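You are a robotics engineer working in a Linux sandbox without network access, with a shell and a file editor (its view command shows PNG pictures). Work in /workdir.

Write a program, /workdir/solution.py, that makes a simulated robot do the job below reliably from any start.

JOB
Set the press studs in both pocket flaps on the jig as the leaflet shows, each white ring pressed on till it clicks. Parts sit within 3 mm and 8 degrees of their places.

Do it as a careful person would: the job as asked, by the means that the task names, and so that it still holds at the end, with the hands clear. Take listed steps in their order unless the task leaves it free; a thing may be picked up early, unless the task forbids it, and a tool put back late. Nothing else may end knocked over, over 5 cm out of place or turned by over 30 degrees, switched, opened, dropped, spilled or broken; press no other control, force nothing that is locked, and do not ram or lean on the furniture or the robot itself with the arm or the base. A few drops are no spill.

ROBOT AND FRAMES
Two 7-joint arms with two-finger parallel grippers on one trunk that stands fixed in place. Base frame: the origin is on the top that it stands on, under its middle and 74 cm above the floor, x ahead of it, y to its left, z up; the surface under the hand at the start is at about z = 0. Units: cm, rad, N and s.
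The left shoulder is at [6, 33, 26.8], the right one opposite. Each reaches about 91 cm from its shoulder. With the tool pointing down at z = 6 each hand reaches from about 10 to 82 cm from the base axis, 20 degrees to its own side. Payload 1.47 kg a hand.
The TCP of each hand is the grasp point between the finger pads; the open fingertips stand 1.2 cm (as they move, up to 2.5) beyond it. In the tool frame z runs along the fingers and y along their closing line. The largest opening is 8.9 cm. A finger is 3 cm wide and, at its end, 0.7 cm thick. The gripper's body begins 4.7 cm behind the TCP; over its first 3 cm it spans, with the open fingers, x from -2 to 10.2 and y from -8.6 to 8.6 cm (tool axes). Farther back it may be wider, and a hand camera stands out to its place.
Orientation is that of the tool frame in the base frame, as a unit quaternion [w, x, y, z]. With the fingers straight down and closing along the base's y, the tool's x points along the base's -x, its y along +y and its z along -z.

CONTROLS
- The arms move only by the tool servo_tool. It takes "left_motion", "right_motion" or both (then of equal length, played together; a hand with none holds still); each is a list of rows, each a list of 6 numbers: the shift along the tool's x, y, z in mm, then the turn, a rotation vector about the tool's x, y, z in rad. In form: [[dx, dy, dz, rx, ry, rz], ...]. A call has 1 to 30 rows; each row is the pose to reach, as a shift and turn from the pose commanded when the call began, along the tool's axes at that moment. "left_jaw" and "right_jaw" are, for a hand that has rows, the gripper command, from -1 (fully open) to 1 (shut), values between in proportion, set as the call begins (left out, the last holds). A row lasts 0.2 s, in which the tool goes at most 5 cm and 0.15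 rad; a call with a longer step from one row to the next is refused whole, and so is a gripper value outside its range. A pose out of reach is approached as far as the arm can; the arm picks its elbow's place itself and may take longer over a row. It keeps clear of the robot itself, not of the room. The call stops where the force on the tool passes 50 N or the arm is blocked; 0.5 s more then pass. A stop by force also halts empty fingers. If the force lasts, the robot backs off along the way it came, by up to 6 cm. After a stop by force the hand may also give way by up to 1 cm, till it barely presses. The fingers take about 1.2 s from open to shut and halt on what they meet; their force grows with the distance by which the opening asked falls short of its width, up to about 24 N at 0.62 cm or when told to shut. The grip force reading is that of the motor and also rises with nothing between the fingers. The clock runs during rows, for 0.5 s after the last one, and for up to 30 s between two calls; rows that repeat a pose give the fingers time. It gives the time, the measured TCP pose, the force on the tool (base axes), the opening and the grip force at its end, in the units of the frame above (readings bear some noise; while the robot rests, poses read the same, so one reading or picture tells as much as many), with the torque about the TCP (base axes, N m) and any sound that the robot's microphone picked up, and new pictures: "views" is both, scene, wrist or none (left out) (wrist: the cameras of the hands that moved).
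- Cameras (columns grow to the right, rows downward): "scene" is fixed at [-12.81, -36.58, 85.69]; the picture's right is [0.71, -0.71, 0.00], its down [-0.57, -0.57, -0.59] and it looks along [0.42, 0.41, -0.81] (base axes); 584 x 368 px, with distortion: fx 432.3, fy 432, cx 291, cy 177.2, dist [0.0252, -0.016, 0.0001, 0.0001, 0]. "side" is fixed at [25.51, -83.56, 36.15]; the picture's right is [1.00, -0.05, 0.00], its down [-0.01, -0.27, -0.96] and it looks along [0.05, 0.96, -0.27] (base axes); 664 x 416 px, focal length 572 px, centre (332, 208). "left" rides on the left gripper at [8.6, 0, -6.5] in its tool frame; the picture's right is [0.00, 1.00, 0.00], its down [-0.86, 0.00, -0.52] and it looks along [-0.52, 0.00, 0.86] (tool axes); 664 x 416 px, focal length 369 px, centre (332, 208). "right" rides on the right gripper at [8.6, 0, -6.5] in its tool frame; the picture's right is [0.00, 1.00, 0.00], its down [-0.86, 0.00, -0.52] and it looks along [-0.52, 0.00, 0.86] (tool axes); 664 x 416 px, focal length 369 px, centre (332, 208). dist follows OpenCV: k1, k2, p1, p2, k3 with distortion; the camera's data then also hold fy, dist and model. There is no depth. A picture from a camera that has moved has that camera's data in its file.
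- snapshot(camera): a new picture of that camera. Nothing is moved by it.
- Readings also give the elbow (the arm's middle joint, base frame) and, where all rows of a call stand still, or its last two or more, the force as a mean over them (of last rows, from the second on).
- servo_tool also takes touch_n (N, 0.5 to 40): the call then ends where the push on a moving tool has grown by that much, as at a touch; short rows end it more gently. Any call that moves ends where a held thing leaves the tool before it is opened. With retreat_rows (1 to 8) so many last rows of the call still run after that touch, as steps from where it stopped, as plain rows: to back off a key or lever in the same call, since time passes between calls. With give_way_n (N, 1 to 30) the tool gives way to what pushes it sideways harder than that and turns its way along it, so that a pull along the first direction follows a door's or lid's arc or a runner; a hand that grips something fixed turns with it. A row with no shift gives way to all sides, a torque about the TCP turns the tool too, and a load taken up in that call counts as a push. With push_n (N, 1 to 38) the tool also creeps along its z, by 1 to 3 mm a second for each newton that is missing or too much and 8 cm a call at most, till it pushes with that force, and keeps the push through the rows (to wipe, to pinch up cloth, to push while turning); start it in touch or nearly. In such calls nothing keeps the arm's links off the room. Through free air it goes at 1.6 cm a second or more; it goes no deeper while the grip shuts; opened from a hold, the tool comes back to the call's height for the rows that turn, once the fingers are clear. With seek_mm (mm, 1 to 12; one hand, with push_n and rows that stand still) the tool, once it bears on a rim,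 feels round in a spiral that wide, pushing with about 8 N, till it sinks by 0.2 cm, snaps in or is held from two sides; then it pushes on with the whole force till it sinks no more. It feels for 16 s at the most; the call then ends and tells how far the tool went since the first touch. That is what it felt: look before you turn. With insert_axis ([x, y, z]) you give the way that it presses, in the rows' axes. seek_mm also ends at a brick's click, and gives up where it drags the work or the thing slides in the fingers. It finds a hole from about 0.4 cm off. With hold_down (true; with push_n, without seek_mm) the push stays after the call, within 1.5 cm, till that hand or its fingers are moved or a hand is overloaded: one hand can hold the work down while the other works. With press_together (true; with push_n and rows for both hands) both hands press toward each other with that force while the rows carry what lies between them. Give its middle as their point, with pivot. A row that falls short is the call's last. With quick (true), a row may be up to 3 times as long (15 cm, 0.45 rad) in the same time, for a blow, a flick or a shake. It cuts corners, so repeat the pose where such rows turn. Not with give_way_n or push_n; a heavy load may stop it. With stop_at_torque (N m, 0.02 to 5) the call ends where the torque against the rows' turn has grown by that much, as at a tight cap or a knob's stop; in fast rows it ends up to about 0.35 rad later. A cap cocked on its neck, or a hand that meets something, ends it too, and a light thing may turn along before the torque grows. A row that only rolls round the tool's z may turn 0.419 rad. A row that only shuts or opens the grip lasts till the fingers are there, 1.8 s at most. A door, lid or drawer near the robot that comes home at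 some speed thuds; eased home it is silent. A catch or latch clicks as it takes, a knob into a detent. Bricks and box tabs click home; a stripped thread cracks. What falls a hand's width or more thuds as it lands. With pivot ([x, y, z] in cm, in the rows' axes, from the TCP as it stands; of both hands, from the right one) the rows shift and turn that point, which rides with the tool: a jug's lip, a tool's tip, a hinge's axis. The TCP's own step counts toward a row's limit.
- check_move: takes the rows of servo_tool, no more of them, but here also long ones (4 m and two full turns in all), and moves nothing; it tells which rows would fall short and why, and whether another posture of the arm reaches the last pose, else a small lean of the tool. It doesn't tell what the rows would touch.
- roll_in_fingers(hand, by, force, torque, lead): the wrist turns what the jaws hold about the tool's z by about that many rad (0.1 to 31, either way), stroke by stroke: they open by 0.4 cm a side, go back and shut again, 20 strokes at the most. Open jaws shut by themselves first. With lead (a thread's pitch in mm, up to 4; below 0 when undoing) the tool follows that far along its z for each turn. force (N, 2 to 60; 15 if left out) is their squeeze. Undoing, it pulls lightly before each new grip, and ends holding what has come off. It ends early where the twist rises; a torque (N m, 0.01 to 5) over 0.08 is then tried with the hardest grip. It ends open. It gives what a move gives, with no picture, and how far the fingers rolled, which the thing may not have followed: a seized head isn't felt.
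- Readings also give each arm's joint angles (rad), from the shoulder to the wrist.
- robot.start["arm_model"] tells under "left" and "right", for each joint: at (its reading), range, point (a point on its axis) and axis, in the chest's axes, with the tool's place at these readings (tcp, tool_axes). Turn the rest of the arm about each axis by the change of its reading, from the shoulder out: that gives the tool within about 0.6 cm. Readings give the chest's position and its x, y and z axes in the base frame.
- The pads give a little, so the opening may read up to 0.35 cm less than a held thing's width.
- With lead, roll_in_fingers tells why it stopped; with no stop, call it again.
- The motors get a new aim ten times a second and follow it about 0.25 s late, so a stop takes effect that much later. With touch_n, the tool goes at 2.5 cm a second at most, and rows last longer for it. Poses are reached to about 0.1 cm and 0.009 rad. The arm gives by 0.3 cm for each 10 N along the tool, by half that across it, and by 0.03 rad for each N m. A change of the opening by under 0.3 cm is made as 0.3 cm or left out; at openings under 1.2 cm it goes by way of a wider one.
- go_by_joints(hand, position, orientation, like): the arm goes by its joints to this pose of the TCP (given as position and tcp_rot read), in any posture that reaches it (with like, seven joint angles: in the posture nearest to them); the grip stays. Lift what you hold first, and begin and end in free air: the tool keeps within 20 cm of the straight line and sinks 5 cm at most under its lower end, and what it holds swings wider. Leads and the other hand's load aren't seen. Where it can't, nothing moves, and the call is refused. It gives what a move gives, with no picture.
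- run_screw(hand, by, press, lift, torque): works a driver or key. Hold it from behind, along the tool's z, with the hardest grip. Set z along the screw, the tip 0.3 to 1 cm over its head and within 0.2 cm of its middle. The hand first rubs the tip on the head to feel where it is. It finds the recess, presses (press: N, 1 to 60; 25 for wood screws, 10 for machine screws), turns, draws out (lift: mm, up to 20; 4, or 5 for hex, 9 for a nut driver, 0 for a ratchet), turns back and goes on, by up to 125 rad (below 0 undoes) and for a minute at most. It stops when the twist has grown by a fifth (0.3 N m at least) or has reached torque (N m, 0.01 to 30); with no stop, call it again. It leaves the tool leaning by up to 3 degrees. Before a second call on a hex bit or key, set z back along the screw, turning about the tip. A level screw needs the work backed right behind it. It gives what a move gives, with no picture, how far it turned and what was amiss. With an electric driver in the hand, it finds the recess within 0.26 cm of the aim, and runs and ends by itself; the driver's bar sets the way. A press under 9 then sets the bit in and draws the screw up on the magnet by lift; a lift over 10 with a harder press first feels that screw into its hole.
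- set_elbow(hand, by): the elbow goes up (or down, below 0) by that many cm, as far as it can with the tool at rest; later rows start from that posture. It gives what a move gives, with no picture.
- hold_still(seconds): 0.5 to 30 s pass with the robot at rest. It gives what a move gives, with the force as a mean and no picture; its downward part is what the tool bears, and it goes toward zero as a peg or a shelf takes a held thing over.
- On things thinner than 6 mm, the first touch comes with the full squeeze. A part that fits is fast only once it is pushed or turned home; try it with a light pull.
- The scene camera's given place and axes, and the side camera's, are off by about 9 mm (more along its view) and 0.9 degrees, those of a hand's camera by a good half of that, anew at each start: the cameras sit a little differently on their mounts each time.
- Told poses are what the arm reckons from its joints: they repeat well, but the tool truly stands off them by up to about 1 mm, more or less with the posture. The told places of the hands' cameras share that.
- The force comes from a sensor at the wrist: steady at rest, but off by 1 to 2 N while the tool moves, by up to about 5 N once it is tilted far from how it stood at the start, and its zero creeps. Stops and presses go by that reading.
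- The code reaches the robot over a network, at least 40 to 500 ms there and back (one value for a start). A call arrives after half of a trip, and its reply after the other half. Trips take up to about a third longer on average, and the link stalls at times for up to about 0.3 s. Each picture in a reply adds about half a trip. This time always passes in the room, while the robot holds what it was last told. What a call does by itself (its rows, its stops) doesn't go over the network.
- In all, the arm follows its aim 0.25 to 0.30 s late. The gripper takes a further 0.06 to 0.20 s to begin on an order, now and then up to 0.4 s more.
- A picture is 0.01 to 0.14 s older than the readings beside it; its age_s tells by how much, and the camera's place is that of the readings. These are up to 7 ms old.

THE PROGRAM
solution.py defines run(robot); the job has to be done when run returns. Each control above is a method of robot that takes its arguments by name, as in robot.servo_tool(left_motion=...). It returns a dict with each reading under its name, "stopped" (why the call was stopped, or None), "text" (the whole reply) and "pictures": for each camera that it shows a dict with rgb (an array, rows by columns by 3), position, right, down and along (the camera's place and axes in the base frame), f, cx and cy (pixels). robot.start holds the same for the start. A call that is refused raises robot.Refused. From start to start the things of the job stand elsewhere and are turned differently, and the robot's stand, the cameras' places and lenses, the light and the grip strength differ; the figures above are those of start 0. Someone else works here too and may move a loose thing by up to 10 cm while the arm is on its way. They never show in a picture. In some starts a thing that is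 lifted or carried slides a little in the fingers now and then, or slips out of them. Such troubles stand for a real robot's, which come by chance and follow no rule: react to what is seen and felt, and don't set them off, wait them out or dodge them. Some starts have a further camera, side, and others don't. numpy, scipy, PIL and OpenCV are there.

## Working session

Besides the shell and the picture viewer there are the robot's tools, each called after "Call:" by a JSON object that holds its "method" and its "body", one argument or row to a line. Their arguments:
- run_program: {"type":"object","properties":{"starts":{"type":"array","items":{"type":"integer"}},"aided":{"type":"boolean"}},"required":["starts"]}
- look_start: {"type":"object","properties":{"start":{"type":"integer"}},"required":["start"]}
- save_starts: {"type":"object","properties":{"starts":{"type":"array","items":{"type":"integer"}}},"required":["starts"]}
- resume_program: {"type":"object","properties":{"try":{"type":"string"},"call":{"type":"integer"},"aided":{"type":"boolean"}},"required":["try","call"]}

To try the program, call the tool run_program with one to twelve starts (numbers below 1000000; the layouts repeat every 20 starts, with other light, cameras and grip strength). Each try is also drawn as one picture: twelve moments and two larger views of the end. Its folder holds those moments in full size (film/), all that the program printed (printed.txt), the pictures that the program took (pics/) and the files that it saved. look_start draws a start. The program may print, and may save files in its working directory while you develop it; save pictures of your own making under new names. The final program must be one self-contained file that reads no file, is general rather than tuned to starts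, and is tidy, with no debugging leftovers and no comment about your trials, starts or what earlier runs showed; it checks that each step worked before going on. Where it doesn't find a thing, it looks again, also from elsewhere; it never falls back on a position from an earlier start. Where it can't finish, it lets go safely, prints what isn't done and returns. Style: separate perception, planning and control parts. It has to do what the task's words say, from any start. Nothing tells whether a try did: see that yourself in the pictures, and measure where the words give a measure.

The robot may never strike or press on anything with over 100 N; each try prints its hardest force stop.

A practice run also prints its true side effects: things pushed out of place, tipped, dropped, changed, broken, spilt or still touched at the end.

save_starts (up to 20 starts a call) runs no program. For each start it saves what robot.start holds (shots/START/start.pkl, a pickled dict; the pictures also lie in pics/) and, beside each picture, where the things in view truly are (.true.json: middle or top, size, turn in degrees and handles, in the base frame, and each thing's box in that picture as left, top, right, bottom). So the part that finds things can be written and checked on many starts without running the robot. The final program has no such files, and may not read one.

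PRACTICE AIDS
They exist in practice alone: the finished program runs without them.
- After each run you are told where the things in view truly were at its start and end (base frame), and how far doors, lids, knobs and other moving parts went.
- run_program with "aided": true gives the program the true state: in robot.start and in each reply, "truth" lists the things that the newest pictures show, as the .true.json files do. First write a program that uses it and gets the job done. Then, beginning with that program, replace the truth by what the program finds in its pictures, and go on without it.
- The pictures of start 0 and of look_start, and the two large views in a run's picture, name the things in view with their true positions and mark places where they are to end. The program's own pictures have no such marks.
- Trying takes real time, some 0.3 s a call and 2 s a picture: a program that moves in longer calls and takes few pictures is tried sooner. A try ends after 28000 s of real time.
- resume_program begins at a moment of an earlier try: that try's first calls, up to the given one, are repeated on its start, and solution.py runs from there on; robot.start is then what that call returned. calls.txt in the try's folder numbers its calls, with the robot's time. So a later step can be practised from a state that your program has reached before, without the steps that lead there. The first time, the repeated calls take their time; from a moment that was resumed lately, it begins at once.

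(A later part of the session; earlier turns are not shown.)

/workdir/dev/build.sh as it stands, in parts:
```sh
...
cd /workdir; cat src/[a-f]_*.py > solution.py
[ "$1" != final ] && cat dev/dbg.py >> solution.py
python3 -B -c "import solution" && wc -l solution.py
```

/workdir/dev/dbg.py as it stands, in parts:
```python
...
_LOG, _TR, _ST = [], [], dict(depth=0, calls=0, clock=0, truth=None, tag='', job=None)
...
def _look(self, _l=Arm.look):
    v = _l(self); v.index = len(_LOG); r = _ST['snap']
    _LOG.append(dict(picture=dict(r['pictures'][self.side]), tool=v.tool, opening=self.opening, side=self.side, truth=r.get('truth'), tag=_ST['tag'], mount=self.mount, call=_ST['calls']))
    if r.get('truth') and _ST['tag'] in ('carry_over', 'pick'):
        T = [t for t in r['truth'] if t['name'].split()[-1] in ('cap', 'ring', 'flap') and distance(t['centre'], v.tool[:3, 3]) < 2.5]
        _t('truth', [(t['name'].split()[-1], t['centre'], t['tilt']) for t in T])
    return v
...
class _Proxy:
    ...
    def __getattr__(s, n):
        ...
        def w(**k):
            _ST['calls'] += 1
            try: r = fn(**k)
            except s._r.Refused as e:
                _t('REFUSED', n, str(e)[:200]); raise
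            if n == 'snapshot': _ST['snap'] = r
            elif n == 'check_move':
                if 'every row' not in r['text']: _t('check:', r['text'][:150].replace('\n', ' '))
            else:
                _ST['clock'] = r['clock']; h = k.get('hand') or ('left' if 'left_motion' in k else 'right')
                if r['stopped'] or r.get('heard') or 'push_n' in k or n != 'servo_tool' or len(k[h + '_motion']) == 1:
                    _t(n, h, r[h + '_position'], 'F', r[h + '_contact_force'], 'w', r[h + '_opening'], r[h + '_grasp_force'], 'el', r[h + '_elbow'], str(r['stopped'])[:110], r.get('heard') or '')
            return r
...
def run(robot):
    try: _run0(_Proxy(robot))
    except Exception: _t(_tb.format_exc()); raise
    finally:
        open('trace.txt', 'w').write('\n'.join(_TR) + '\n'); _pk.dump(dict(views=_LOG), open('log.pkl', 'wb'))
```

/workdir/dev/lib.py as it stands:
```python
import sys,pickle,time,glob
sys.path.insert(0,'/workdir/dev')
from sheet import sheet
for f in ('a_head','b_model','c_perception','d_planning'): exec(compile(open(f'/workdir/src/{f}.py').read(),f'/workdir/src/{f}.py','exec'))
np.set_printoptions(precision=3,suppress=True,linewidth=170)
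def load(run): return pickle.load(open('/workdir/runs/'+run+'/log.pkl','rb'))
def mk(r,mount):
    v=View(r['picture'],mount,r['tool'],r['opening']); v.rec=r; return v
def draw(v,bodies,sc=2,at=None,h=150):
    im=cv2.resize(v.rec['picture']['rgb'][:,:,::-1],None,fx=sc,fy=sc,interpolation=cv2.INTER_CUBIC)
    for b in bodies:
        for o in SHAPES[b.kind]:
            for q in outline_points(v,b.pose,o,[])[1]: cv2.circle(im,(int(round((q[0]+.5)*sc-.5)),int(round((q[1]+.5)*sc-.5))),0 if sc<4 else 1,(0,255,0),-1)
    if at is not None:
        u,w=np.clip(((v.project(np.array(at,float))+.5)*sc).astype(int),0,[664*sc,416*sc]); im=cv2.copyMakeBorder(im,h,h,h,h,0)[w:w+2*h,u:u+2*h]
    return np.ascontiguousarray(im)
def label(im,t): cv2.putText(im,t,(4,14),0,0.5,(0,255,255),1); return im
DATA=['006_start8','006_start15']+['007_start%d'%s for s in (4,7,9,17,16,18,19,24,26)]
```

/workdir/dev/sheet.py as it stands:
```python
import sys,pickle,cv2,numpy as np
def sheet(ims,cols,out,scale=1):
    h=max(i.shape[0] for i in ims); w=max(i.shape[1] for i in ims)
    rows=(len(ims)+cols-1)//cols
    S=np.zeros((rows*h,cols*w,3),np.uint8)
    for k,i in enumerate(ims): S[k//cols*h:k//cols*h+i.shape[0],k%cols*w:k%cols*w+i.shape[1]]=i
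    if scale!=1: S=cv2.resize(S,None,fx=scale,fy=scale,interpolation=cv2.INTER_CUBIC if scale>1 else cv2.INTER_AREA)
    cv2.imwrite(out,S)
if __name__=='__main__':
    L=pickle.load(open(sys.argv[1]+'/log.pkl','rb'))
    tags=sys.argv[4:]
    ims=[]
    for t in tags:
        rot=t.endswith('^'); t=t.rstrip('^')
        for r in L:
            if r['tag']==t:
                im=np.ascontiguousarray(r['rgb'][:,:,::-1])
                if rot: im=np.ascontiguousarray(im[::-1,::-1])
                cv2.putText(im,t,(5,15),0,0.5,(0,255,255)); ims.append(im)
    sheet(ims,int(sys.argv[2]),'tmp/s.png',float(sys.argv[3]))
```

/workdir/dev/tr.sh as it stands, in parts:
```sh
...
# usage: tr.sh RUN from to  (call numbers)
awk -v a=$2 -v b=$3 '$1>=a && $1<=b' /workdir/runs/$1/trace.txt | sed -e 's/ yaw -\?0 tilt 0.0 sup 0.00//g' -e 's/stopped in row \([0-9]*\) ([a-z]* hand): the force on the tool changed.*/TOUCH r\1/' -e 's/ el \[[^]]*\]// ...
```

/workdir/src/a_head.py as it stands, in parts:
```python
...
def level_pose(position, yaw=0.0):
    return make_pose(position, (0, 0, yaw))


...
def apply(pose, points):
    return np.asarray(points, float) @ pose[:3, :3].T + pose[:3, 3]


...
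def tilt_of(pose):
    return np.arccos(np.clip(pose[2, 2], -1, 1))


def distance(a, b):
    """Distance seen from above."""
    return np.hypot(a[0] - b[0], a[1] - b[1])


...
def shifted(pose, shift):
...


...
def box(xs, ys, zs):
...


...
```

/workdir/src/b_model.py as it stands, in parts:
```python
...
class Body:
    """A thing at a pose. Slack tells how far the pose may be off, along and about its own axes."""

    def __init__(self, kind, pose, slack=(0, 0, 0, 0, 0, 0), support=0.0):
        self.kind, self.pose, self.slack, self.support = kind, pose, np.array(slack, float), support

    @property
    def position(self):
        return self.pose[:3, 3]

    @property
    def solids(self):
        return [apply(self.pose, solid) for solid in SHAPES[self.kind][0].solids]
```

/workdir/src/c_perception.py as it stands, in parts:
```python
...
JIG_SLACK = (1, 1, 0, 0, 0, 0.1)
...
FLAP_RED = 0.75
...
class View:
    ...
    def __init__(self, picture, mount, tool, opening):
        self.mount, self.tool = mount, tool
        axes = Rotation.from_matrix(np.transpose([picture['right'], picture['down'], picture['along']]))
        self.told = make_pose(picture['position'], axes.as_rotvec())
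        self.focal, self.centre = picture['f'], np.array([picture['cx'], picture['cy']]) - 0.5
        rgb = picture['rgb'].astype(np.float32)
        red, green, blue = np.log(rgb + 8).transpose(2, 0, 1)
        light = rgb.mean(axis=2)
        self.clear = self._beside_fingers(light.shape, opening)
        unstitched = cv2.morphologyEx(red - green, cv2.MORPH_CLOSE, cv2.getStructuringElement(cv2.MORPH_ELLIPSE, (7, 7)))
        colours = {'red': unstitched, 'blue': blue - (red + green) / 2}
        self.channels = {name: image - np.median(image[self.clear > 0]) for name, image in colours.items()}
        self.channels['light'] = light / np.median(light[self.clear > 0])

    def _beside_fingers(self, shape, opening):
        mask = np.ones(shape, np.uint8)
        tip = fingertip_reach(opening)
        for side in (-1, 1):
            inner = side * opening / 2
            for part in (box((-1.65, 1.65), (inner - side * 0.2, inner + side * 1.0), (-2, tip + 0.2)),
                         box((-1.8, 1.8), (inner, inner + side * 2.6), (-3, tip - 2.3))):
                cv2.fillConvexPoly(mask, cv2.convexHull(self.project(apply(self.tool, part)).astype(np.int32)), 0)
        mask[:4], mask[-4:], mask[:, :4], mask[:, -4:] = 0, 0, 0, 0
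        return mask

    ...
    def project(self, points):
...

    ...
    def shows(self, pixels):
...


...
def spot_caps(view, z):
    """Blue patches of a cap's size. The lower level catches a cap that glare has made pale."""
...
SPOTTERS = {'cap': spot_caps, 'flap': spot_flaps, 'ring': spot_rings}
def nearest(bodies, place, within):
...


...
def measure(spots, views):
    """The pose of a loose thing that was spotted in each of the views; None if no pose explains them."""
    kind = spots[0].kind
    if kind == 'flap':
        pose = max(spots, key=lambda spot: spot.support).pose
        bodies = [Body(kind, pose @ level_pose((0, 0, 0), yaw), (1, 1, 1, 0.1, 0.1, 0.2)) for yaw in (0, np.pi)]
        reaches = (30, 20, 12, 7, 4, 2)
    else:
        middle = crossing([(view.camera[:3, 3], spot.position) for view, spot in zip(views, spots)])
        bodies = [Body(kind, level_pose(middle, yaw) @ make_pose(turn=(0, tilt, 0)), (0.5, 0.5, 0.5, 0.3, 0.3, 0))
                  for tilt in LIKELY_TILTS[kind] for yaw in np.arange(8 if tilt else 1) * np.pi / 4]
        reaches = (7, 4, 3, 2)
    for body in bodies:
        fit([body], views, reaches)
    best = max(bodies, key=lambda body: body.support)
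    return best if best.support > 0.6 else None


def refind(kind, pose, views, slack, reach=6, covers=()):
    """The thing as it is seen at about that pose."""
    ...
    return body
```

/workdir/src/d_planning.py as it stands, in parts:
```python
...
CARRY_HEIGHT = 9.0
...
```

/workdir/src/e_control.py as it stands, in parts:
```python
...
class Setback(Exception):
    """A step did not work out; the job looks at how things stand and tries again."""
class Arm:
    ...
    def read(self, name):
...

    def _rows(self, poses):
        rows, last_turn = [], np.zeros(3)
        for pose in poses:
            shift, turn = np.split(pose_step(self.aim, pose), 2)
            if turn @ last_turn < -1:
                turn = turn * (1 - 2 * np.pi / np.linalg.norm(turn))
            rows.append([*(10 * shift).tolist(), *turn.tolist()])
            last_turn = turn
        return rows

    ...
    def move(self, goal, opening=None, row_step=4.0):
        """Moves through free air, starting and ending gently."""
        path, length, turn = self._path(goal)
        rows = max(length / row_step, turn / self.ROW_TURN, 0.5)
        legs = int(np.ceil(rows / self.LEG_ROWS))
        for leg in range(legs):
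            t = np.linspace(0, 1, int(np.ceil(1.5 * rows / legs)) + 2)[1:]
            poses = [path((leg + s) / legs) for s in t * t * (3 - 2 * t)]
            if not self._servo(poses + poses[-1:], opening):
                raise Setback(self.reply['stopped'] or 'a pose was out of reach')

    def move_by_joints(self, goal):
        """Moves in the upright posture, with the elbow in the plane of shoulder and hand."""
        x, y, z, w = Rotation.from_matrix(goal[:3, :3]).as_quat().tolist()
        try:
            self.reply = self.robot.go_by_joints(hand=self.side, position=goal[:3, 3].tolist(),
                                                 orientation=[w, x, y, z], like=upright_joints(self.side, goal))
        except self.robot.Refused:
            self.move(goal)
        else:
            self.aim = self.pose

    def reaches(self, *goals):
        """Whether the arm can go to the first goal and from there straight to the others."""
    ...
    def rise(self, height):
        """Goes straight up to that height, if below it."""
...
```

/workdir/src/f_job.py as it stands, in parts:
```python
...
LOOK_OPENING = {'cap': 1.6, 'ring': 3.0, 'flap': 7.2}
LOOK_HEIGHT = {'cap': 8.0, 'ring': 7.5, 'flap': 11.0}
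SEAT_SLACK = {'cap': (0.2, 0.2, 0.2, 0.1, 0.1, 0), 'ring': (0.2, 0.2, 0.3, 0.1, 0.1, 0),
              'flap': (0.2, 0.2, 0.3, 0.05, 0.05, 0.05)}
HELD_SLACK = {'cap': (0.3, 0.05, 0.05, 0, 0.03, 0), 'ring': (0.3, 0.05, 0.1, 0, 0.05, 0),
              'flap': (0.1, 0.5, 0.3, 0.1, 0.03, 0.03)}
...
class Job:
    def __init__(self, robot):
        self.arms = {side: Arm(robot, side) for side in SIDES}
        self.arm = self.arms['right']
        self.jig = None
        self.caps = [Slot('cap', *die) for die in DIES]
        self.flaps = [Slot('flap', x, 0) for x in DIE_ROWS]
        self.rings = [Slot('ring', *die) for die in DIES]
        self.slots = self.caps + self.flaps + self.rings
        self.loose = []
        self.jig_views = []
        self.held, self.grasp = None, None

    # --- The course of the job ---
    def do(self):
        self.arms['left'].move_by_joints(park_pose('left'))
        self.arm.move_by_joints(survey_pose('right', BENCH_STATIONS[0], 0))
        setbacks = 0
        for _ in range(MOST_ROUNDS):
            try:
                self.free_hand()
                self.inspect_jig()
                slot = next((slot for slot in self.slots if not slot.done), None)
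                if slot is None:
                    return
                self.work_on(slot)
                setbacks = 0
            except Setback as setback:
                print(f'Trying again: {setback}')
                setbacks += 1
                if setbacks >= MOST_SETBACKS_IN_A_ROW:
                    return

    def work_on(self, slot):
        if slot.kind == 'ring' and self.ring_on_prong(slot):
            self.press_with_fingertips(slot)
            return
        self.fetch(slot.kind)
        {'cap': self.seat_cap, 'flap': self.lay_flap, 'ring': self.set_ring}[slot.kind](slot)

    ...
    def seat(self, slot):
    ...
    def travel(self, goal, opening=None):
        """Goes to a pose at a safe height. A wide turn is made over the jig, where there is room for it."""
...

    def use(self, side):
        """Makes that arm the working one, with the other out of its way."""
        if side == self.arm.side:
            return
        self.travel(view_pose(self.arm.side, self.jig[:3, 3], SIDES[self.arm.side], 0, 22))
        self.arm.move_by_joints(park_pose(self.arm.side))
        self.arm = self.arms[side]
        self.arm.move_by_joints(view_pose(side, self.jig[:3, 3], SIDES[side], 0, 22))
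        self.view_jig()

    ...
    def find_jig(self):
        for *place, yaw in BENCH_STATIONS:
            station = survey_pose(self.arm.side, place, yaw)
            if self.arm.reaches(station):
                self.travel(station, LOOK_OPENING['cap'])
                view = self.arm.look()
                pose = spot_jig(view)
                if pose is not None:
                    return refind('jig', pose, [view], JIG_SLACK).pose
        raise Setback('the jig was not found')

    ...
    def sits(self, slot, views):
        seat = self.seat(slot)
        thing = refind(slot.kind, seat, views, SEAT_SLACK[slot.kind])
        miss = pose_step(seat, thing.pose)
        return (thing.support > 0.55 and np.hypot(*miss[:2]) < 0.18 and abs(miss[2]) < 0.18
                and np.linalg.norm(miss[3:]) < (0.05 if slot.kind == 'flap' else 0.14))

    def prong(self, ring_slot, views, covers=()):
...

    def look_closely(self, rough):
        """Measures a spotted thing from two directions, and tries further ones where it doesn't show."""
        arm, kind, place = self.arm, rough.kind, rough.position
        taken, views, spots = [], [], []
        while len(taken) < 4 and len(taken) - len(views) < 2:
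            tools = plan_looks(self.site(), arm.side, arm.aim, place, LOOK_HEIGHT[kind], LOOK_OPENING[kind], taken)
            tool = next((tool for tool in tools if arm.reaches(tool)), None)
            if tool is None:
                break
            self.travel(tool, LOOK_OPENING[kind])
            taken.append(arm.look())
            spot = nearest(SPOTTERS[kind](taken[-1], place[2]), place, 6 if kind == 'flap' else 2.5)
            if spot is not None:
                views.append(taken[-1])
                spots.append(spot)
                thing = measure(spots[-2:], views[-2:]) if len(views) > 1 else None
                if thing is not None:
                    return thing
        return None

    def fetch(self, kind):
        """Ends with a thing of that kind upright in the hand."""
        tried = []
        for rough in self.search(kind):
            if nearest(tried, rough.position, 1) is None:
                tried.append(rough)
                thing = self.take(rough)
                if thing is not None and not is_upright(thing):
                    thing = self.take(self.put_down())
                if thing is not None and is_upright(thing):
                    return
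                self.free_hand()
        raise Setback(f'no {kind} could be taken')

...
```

View /workdir/tmp/s.png

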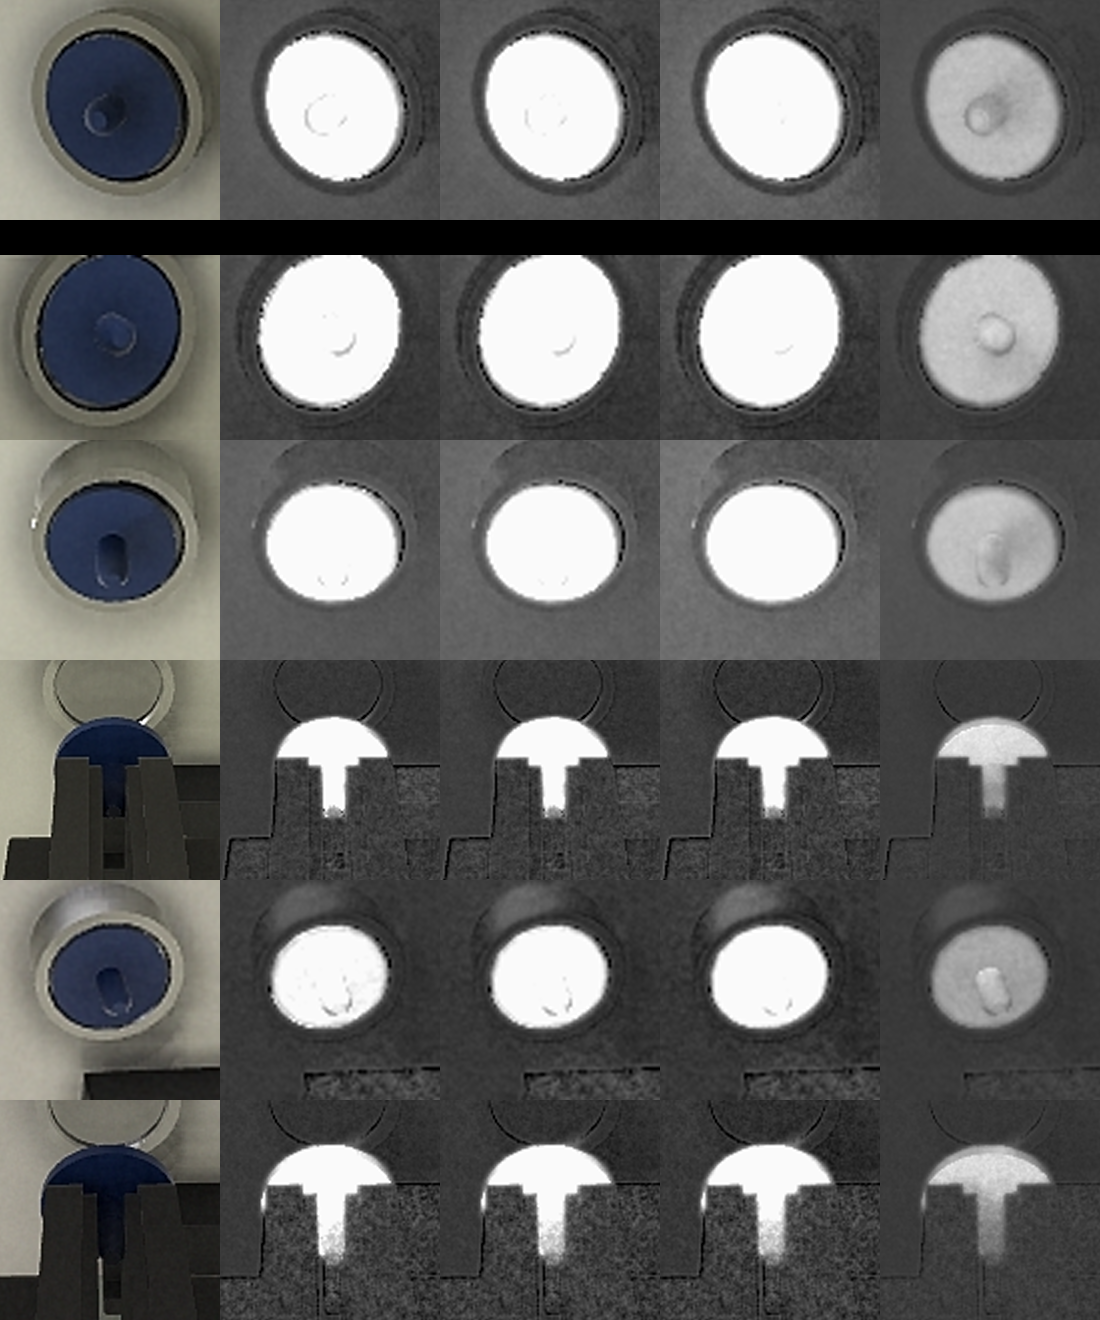

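```bash
cd /workdir && python3 - <<'E'
def sub(p,a,b,n=1):
    s=open(p).read(); assert s.count(a)>=1,(p,a); open(p,'w').write(s.replace(a,b))
c='src/c_perception.py'
s=open(c).read()
a=s.index("        rgb = picture['rgb'].astype"); b=s.index("    def _beside_fingers")
s=s[:a]+'''        self.clear = self._beside_fingers(picture['rgb'].shape[:2], opening)
        self.channels = self._channels(picture['rgb'].astype(np.float32), self.clear > 0)

    @staticmethod
    def _channels(rgb, clear):
        """Redness with the flap's stitches closed, blueness up to that of a cap, and lightness."""
        red = np.log((rgb[..., 0] + 8) / (rgb[..., 1] + 8))
        red = cv2.morphologyEx(red, cv2.MORPH_CLOSE, cv2.getStructuringElement(cv2.MORPH_ELLIPSE, (7, 7)))
        red -= np.percentile(red[clear], 30)
        balanced = rgb / np.median(rgb[clear & (red < FLAP_RED / 2)], axis=0)
        blue = np.log(balanced + 0.3) @ np.float32([-0.75, -0.75, 1.5])
        return {'red': red, 'blue': np.minimum(blue, 0.5), 'light': balanced.mean(axis=2)}

'''+s[b:]
s=s.replace('''    best = max(bodies, key=lambda body: body.support)
''','''    best = max(bodies, key=lambda body: body.support - 0.03 * tilt_of(body.pose) - (tilt_of(body.pose) > 2.6))
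''')
open(c,'w').write(s)
E
cat dev/t_meas.py; cat > dev/t_meas.py <<'E'
from lib import *
M=pickle.load(open('/workdir/tmp/M.pkl','rb'))
print(type(M),list(M)[:3])
E
cd dev; python3 t_meas.py; cat > t1.py <<'E'
from lib import *
ims=[]
for run in ('009_start2','009_start0'):
    L=load(run)['views']
    ks=[k for k,r in enumerate(L) if r['tag']=='carry_over' and r['bodies'][0][0]=='ring']
    for k in (ks[0],ks[-1]):
        v=mk(L[k],L[k]['mount']); bs=[Body(b[0],b[1]) for b in L[k]['bodies']]
        at=(bs[0].position+bs[1].position)/2+[0,0,.5]
        ims.append(label(draw(v,bs,3,at,250),str(k)))
    v=mk(L[-1],L[-1]['mount']); ims.append(draw(v,[],1.5,L[-1]['tool'][:3,3]*[1,1,0]+[0,0,4],250))
sheet(ims,3,'/workdir/tmp/s.png',0.9)
E
python3 t1.py
```

```text
from lib import *
M=pickle.load(open('/workdir/tmp/M.pkl','rb')); ims=[]
for run in DATA:
    D=load(run); R={r['tag']:r for r in D['views']}
    for tag,kind in [('cap%d'%i,'cap') for i in range(4)]+[('ring0','ring')]:
        if tag+'a' not in R or tag+'b' not in R: continue
        vs=[mk(R[tag+x],M[run,'r']) for x in 'ab']; t=R[tag+'a']['target']; c=np.array(t['centre']); ALL.clear(); t0=time.time()
        b=measure_round(kind,np.r_[c[:2]+.4,1.1 if kind=='cap' else 1.9],vs)
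        if b is None: print(run,tag,'None'); continue
        e=apply(b.pose,(0,0,.45 if kind=='cap' else 0))-c
        print(run[4:],tag,'err',e.round(2),'tilt %.0f/%d'%(np.degrees(tilt_of(b.pose)),t['tilt']),'dir %.0f/%.0f'%(np.degrees(np.arctan2(b.pose[1,2],b.pose[0,2])),t['yaw']) if t['tilt'] else '',' '.join('%.2f@%.0f'%(s,np.degrees(a)) for _,s,a in ALL),'%.1fs'%(time.time()-t0))
        if t['tilt'] or b.support<.85: ims+=[label(draw(v,[b],5,b.position,160),run+tag) for v in vs]
sheet(ims,6,'/workdir/tmp/s.png')
<class 'dict'> [('006_start8', 'r'), ('006_start8', 'l'), ('006_start15', 'r')]Traceback (most recent call last):
  File "/workdir/dev/t1.py", line 10, in <module>
    v=mk(L[-1],L[-1]['mount']); ims.append(draw(v,[],1.5,L[-1]['tool'][:3,3]*[1,1,0]+[0,0,4],250))
                                           ~~~~^^^^^^^^^^^^^^^^^^^^^^^^^^^^^^^^^^^^^^^^^^^^^^^^^^
  File "/workdir/dev/lib.py", line 15, in draw
    u,w=np.clip(((v.project(np.array(at,float))+.5)*sc).astype(int),0,[664*sc,416*sc]); im=cv2.copyMakeBorder(im,h,h,h,h,0)[w:w+2*h,u:u+2*h]
                                                                                           ~~~~~~~~~~~~~~~~~~~~~~~~~~~~~~~~^^^^^^^^^^^^^^^^^
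TypeError: slice indices must be integers or None or have an __index__ method
```

View /workdir/tmp/s.png

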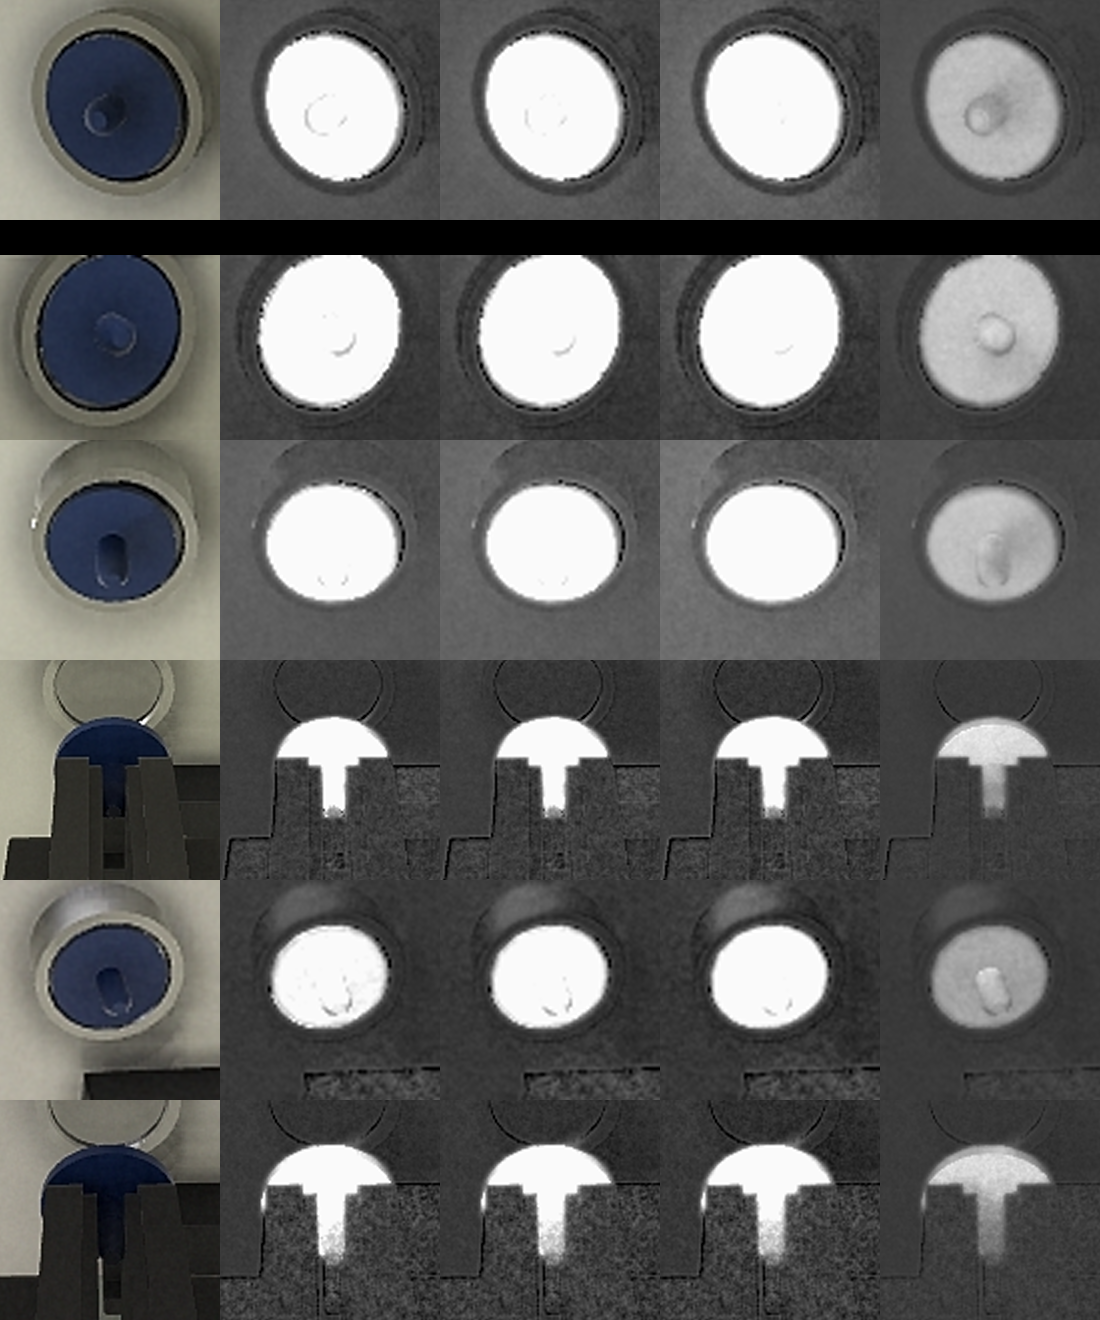

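```bash
cd /workdir && sed -i 's/red -= np.percentile(red\[clear\], 30)/red -= np.median(red[clear])/' src/c_perception.py && cat > dev/t_meas.py <<'E'
from lib import *
M=pickle.load(open('/workdir/tmp/M.pkl','rb')); ims=[]; E=[]
for run in DATA:
    D=load(run); R={r['tag']:r for r in D['views']}
    for tag,kind in [('cap%d'%i,'cap') for i in range(4)]+[('ring0','ring')]:
        if tag+'a' not in R or tag+'b' not in R: continue
        vs=[mk(R[tag+x],M[run,'r']) for x in 'ab']; t=R[tag+'a']['target']; c=np.array(t['centre'])
        sp=[nearest(SPOTTERS[kind](v,1.15 if kind=='cap' else 1.9),c,2.5) for v in vs]
        if None in sp: print(run,tag,'no spot',[s is None for s in sp]); continue
        b=measure(sp,vs)
        if b is None: print(run,tag,'None'); continue
        e=apply(b.pose,(0,0,.45 if kind=='cap' else 0))-c
        E.append(np.r_[e,np.degrees(tilt_of(b.pose))-t['tilt'],b.support])
        if t['tilt'] or b.support<.85 or abs(e).max()>.15 or abs(E[-1][3])>6: print(run[4:],tag,'err',e.round(2),'tilt %.0f/%d'%(np.degrees(tilt_of(b.pose)),t['tilt']),'sup %.2f'%b.support)
print(len(E),np.mean(E,0),np.std(E,0))
# spotting in survey pictures
for run in DATA:
    fp=[];miss=0;n=0
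    for r in load(run)['views']:
        if not r['tag'].startswith('sv') or r['side']!='right': continue
        v=mk(r,M[run,'r']); T=[t['centre'] for t in r['truth'] if t['name'].endswith('cap')]
        S=spot_caps(v,1.2)
        fp+=[s.position[:2].round().tolist() for s in S if s.position[0]<53 and min([distance(s.position,t) for t in T]+[9])>1.5]
        vis=[t for t in T if v.shows(v.project(np.array(t)+box((-1,1),(-1,1),(0,)))).all()]
        n+=len(vis); miss+=sum(nearest(S,t,1.5) is None for t in vis)
    print(run,n,'miss',miss,'fp',fp)
E
cd dev; python3 t_meas.py; sed -i 's/\[\],1.5,/[],1,/' t1.py; python3 t1.py
```

```text
006_start8 cap0 no spot [False, True]
start8 cap1 err [ 0.06 -0.09 -0.03] tilt 132/131 sup 0.90
start8 cap2 err [ 0.   -0.15  0.07] tilt 1/0 sup 1.00
start4 cap1 err [-0.18  0.14  0.04] tilt 40/37 sup 0.95
start4 cap3 err [-0.03  0.06 -0.04] tilt 42/43 sup 0.95
start7 cap3 err [ 0.    0.04 -0.04] tilt 28/30 sup 0.94
start9 cap0 err [-0.04 -0.02  0.07] tilt 35/35 sup 0.99
start17 cap1 err [ 0.1  -0.03  0.06] tilt 35/38 sup 0.96
start16 ring0 err [ 0.17  0.02 -0.03] tilt 1/0 sup 0.98
007_start19 cap1 no spot [True, True]
start24 cap1 err [-0.07  0.09  0.06] tilt 36/37 sup 1.00
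start24 cap3 err [ 0.08  0.02 -0.11] tilt 41/43 sup 0.99
48 [ 0.025  0.017 -0.001  1.405  0.978] [0.064 0.072 0.041 1.62  0.032]
006_start8 10 miss 0 fp [[-0.0, -2.0]]
006_start15 5 miss 0 fp []
007_start4 12 miss 0 fp [[4.0, -28.0]]
007_start7 14 miss 0 fp [[4.0, -28.0]]
007_start9 9 miss 0 fp [[30.0, -2.0]]
007_start17 9 miss 0 fp []
007_start16 9 miss 0 fp []
007_start18 11 miss 0 fp []
007_start19 16 miss 0 fp []
007_start24 12 miss 0 fp []
007_start26 12 miss 0 fp []
```

View /workdir/tmp/s.png

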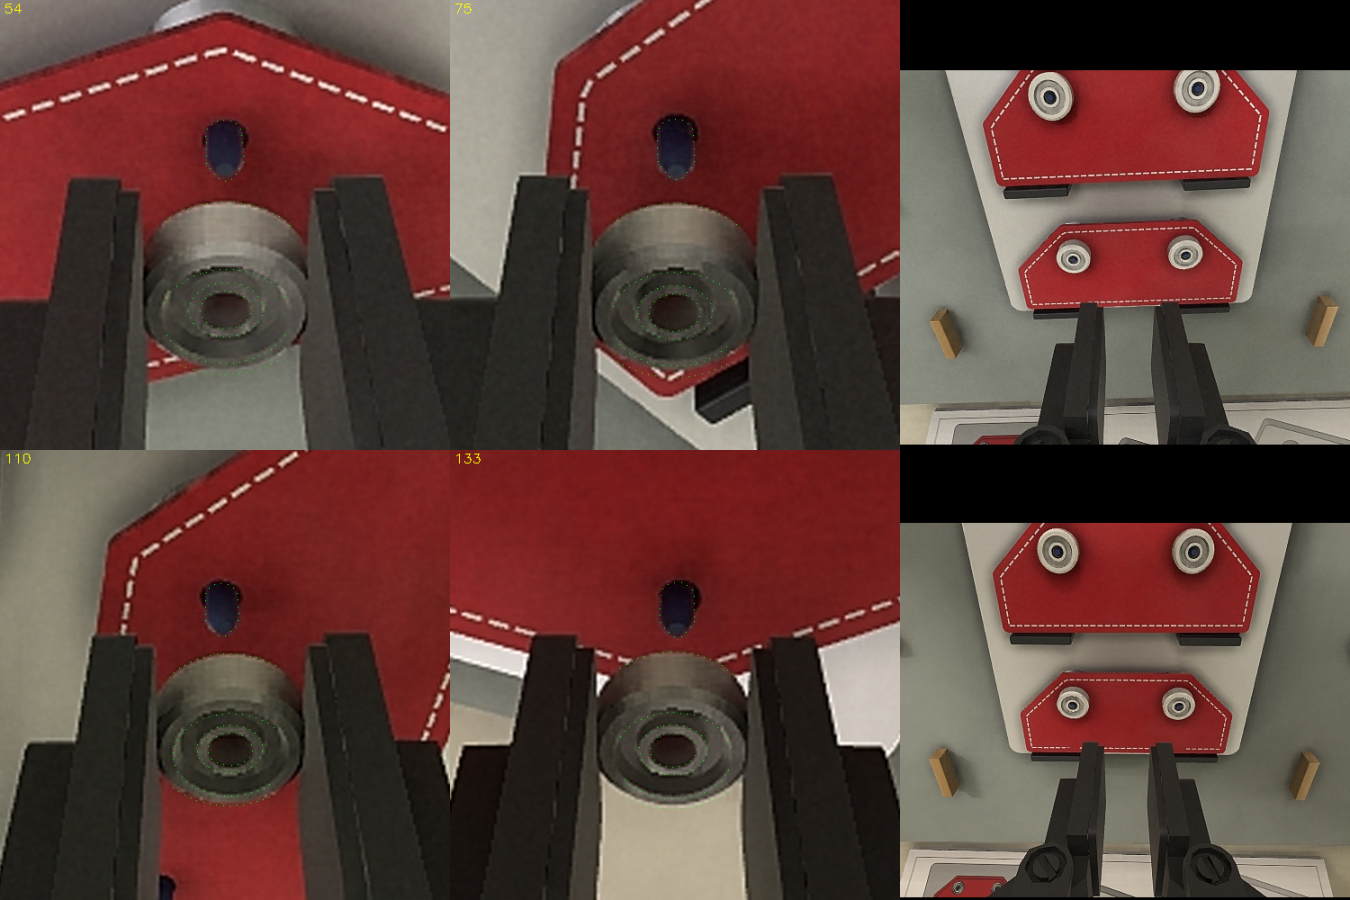

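```bash
cd /workdir && cat > dev/t4.py <<'E'
from lib import *
M=pickle.load(open('/workdir/tmp/M.pkl','rb'))
for off in (None,0.4,0.2,0.1):
    def V(r,m):
        v=mk(r,m)
        if off: v.channels['light']=(1+off)*np.log(v.channels['light']+off)
        return v
    hand=[];seat=[];loose=[];fake=[];jig=[]
    for run in ('009_start2','009_start0'):
        L=load(run)['views']
        for r in L:
            if r['tag']=='carry_over' and r['bodies'][0][0]=='ring':
                b=refind('ring',shifted(r['bodies'][0][1],(0,0,.2)),[V(r,r['mount'])],(0.1,0.1,0.4,0.05,0.05,0),12); hand.append(np.r_[b.support,b.position-r['bodies'][0][1][:3,3]])
        vs=[V(r,r['mount']) for r in L[-2:]]
        for t in L[-1]['truth']:
            if t['name'].endswith('ring'):
                b=refind('ring',level_pose(t['centre']),vs,(.2,.2,.3,.1,.1,0),8); seat.append(np.r_[b.support,b.position-t['centre']])
                fake.append(refind('ring',level_pose(np.array(t['centre'])+[1.8,0,0]),vs,(.2,.2,.3,.1,.1,0),8).support)
        vs=[V(r,r['mount']) for r in L[1:3]]; J=[t['centre'] for t in L[1]['truth'] if 'jig' in t['name']][0]
        jig.append(refind('jig',level_pose((J[0],J[1],0)),vs,JIG_SLACK).support)
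    for run in DATA:
        R={r['tag']:r for r in load(run)['views']}
        if 'ring0b' in R:
            vs=[V(R['ring0'+x],M[run,'r']) for x in 'ab']; c=R['ring0a']['target']['centre']
            b=refind('ring',level_pose(c),vs,(.5,.5,.5,.3,.3,0),7); loose.append(np.r_[b.support,b.position-c,np.degrees(tilt_of(b.pose))])
    print(off,'hand',np.mean(hand,0),np.min(hand,0)[0],'seat',np.mean(seat,0),np.std(seat,0)[3],'fake',max(fake),'\n   loose',np.mean(loose,0),np.std(loose,0),'jig',np.array(jig))
E
cd dev; python3 t4.py
```

```text
None hand [ 0.646 -0.004  0.002  0.01 ] 0.5714285714285714 seat [ 0.968 -0.071  0.021  0.011] 0.036675247427154674 fake 0.10215053763440861 
   loose [ 0.928  0.041 -0.005 -0.033  2.442] [0.029 0.053 0.068 0.026 1.493] jig [0.95  0.957]
0.4 hand [ 0.72  -0.004 -0.008 -0.018] 0.6240601503759399 seat [ 0.97  -0.071  0.022  0.015] 0.03581236568473811 fake 0.12365591397849462 
   loose [ 0.919  0.042 -0.003 -0.029  3.158] [0.03  0.053 0.067 0.024 1.661] jig [0.95  0.956]
0.2 hand [ 0.719 -0.004 -0.008 -0.02 ] 0.6240601503759399 seat [ 0.972 -0.071  0.023  0.015] 0.03566330501277053 fake 0.12365591397849462 
   loose [ 0.918  0.042 -0.002 -0.029  3.294] [0.03  0.053 0.067 0.024 1.68 ] jig [0.948 0.954]
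0.1 hand [ 0.718 -0.003 -0.009 -0.022] 0.6240601503759399 seat [ 0.973 -0.071  0.023  0.016] 0.03529950384921333 fake 0.14054054054054055 
   loose [ 0.914  0.042 -0.002 -0.029  3.397] [0.029 0.053 0.067 0.024 1.691] jig [0.943 0.955]
```

```bash
cd /workdir && cat > dev/sub.py <<'E'
def sub(p,a,b):
    p='/workdir/'+p
    s=open(p).read(); assert s.count(a)==1,(p,a,s.count(a)); open(p,'w').write(s.replace(a,b))
A,B,C,D,E_,F='src/a_head.py','src/b_model.py','src/c_perception.py','src/d_planning.py','src/e_control.py','src/f_job.py'
E
cd dev && python3 - <<'E'
from sub import *
sub(F,"""HELD_SLACK = {'cap': (0.3, 0.05, 0.05, 0, 0.03, 0), 'ring': (0.3, 0.05, 0.1, 0, 0.05, 0),""",
"""HELD_SLACK = {'cap': (0.05, 0.05, 0.4, 0, 0.03, 0), 'ring': (0.1, 0.05, 0.4, 0, 0.05, 0),""")
sub(F,"""SEAT_SLACK = {'cap': (0.2, 0.2, 0.2, 0.1, 0.1, 0),""","""SEAT_TOLERANCE = {'cap': (0.2, 0.3, 0.17), 'flap': (0.3, 0.35, 0.07)}
SEAT_SLACK = {'cap': (0.2, 0.2, 0.1, 0.1, 0.1, 0),""")
sub(F,"""        return (thing.support > 0.55 and np.hypot(*miss[:2]) < 0.18 and abs(miss[2]) < 0.18
                and np.linalg.norm(miss[3:]) < (0.05 if slot.kind == 'flap' else 0.14))
""","""        sizes = np.hypot(*miss[:2]), abs(miss[2]), np.linalg.norm(miss[3:])
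        return thing.support > 0.55 and np.less(sizes, SEAT_TOLERANCE[slot.kind]).all()
""")
sub(F,"""            views = []
            for tool in tools:
""","""            self.straighten_at(tools[0])
            views = []
            for tool in tools:
""")
sub(F,"""    def use(self, side):""","""    def straighten_at(self, goal):
        \"\"\"Goes to a pose high over the jig, and there back into the upright posture if the arm has left it.\"\"\"
        arm = self.arm
        arm.rise(CARRY_HEIGHT)
        if arm.reaches(goal):
            self.travel(goal, LOOK_OPENING['cap'])
        if arm.twisted or distance(arm.aim[:3, 3], goal[:3, 3]) > 1:
            arm.rise(goal[2, 3])
            arm.move_by_joints(goal)

    def use(self, side):""")
sub(E_,"""    def _rows(self, poses):""","""    @property
    def twisted(self):
        return abs(self.read('joint angles')[2]) > 0.6

    def _rows(self, poses):""")
sub(E_,"""        rows = max(length / row_step, turn / self.ROW_TURN, 0.5)
""","""        if length < 0.15 and turn < 0.02 and (opening is None or abs(opening - self.opening) < 0.3):
            return
        rows = max(length / row_step, turn / self.ROW_TURN, 0.5)
""")
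sub('dev/dbg.py',"""'el', r[h + '_elbow'], str""","""'el', r[h + '_elbow'], np.round(r[h + '_joint angles'], 1) if n != 'servo_tool' else '', str""")
sub('dev/dbg.py',"""                if r['stopped'] or r.get('heard')""","""                _ST.setdefault('joints', []).append((_ST['calls'], h, r[h + '_position'], r[h + '_elbow'], r[h + '_joint angles']))
                if r['stopped'] or r.get('heard')""")
sub('dev/dbg.py',"dict(views=_LOG)","dict(views=_LOG, joints=_ST.get('joints'))")
sub('dev/dbg.py',"""[(t['name'].split()[-1], t['centre'], t['tilt']) for t in T])""","""[(t['name'].split()[-1], t['centre'], t['tilt'], apply(np.linalg.inv(v.tool), np.array(t['centre']) - [0, 0, .45 * t['name'].endswith('cap')])) for t in T if t['centre'][2] > 4.4 or _ST['tag'] == 'pick'])""")
E
cat > /workdir/dev/ok.py <<'E'
# summary of runs: python3 dev/ok.py PREFIX
import sys,glob,re,collections
for d in sorted(glob.glob('/workdir/runs/%s*'%sys.argv[1]),key=lambda d:(d.split('/')[-1][:3],int(d.split('start')[-1].split('_')[0]))):
    try: T=open(d+'/trace.txt').read().splitlines()
    except: continue
    ev=[]
    for l in T:
        w=l.split()
        if len(w)>3 and w[2]=='!!' and w[3] in('work_on','inspect_jig'): ev.append(w[0]+':'+re.sub(r"stopped in row \d+ \(\w+ hand\): ",'',l.split('Setback(')[-1])[1:34])
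        if 'REFUSED' in l or 'Traceback' in l: ev.append(l[:80])
    c=collections.Counter(l.split()[2] for l in T if len(l.split())>2)
    print(d.split('/')[-1],T[-1].split()[:2],'work',c['work_on'],'look',c['look_closely'],'pick',c['pick'],'put',c['put_down'],'joint',c['go_by_joints'],'tip',c['press_with_fingertips'],*ev,sep=' ')
E
./build.sh
```

```text
1357 solution.py
```

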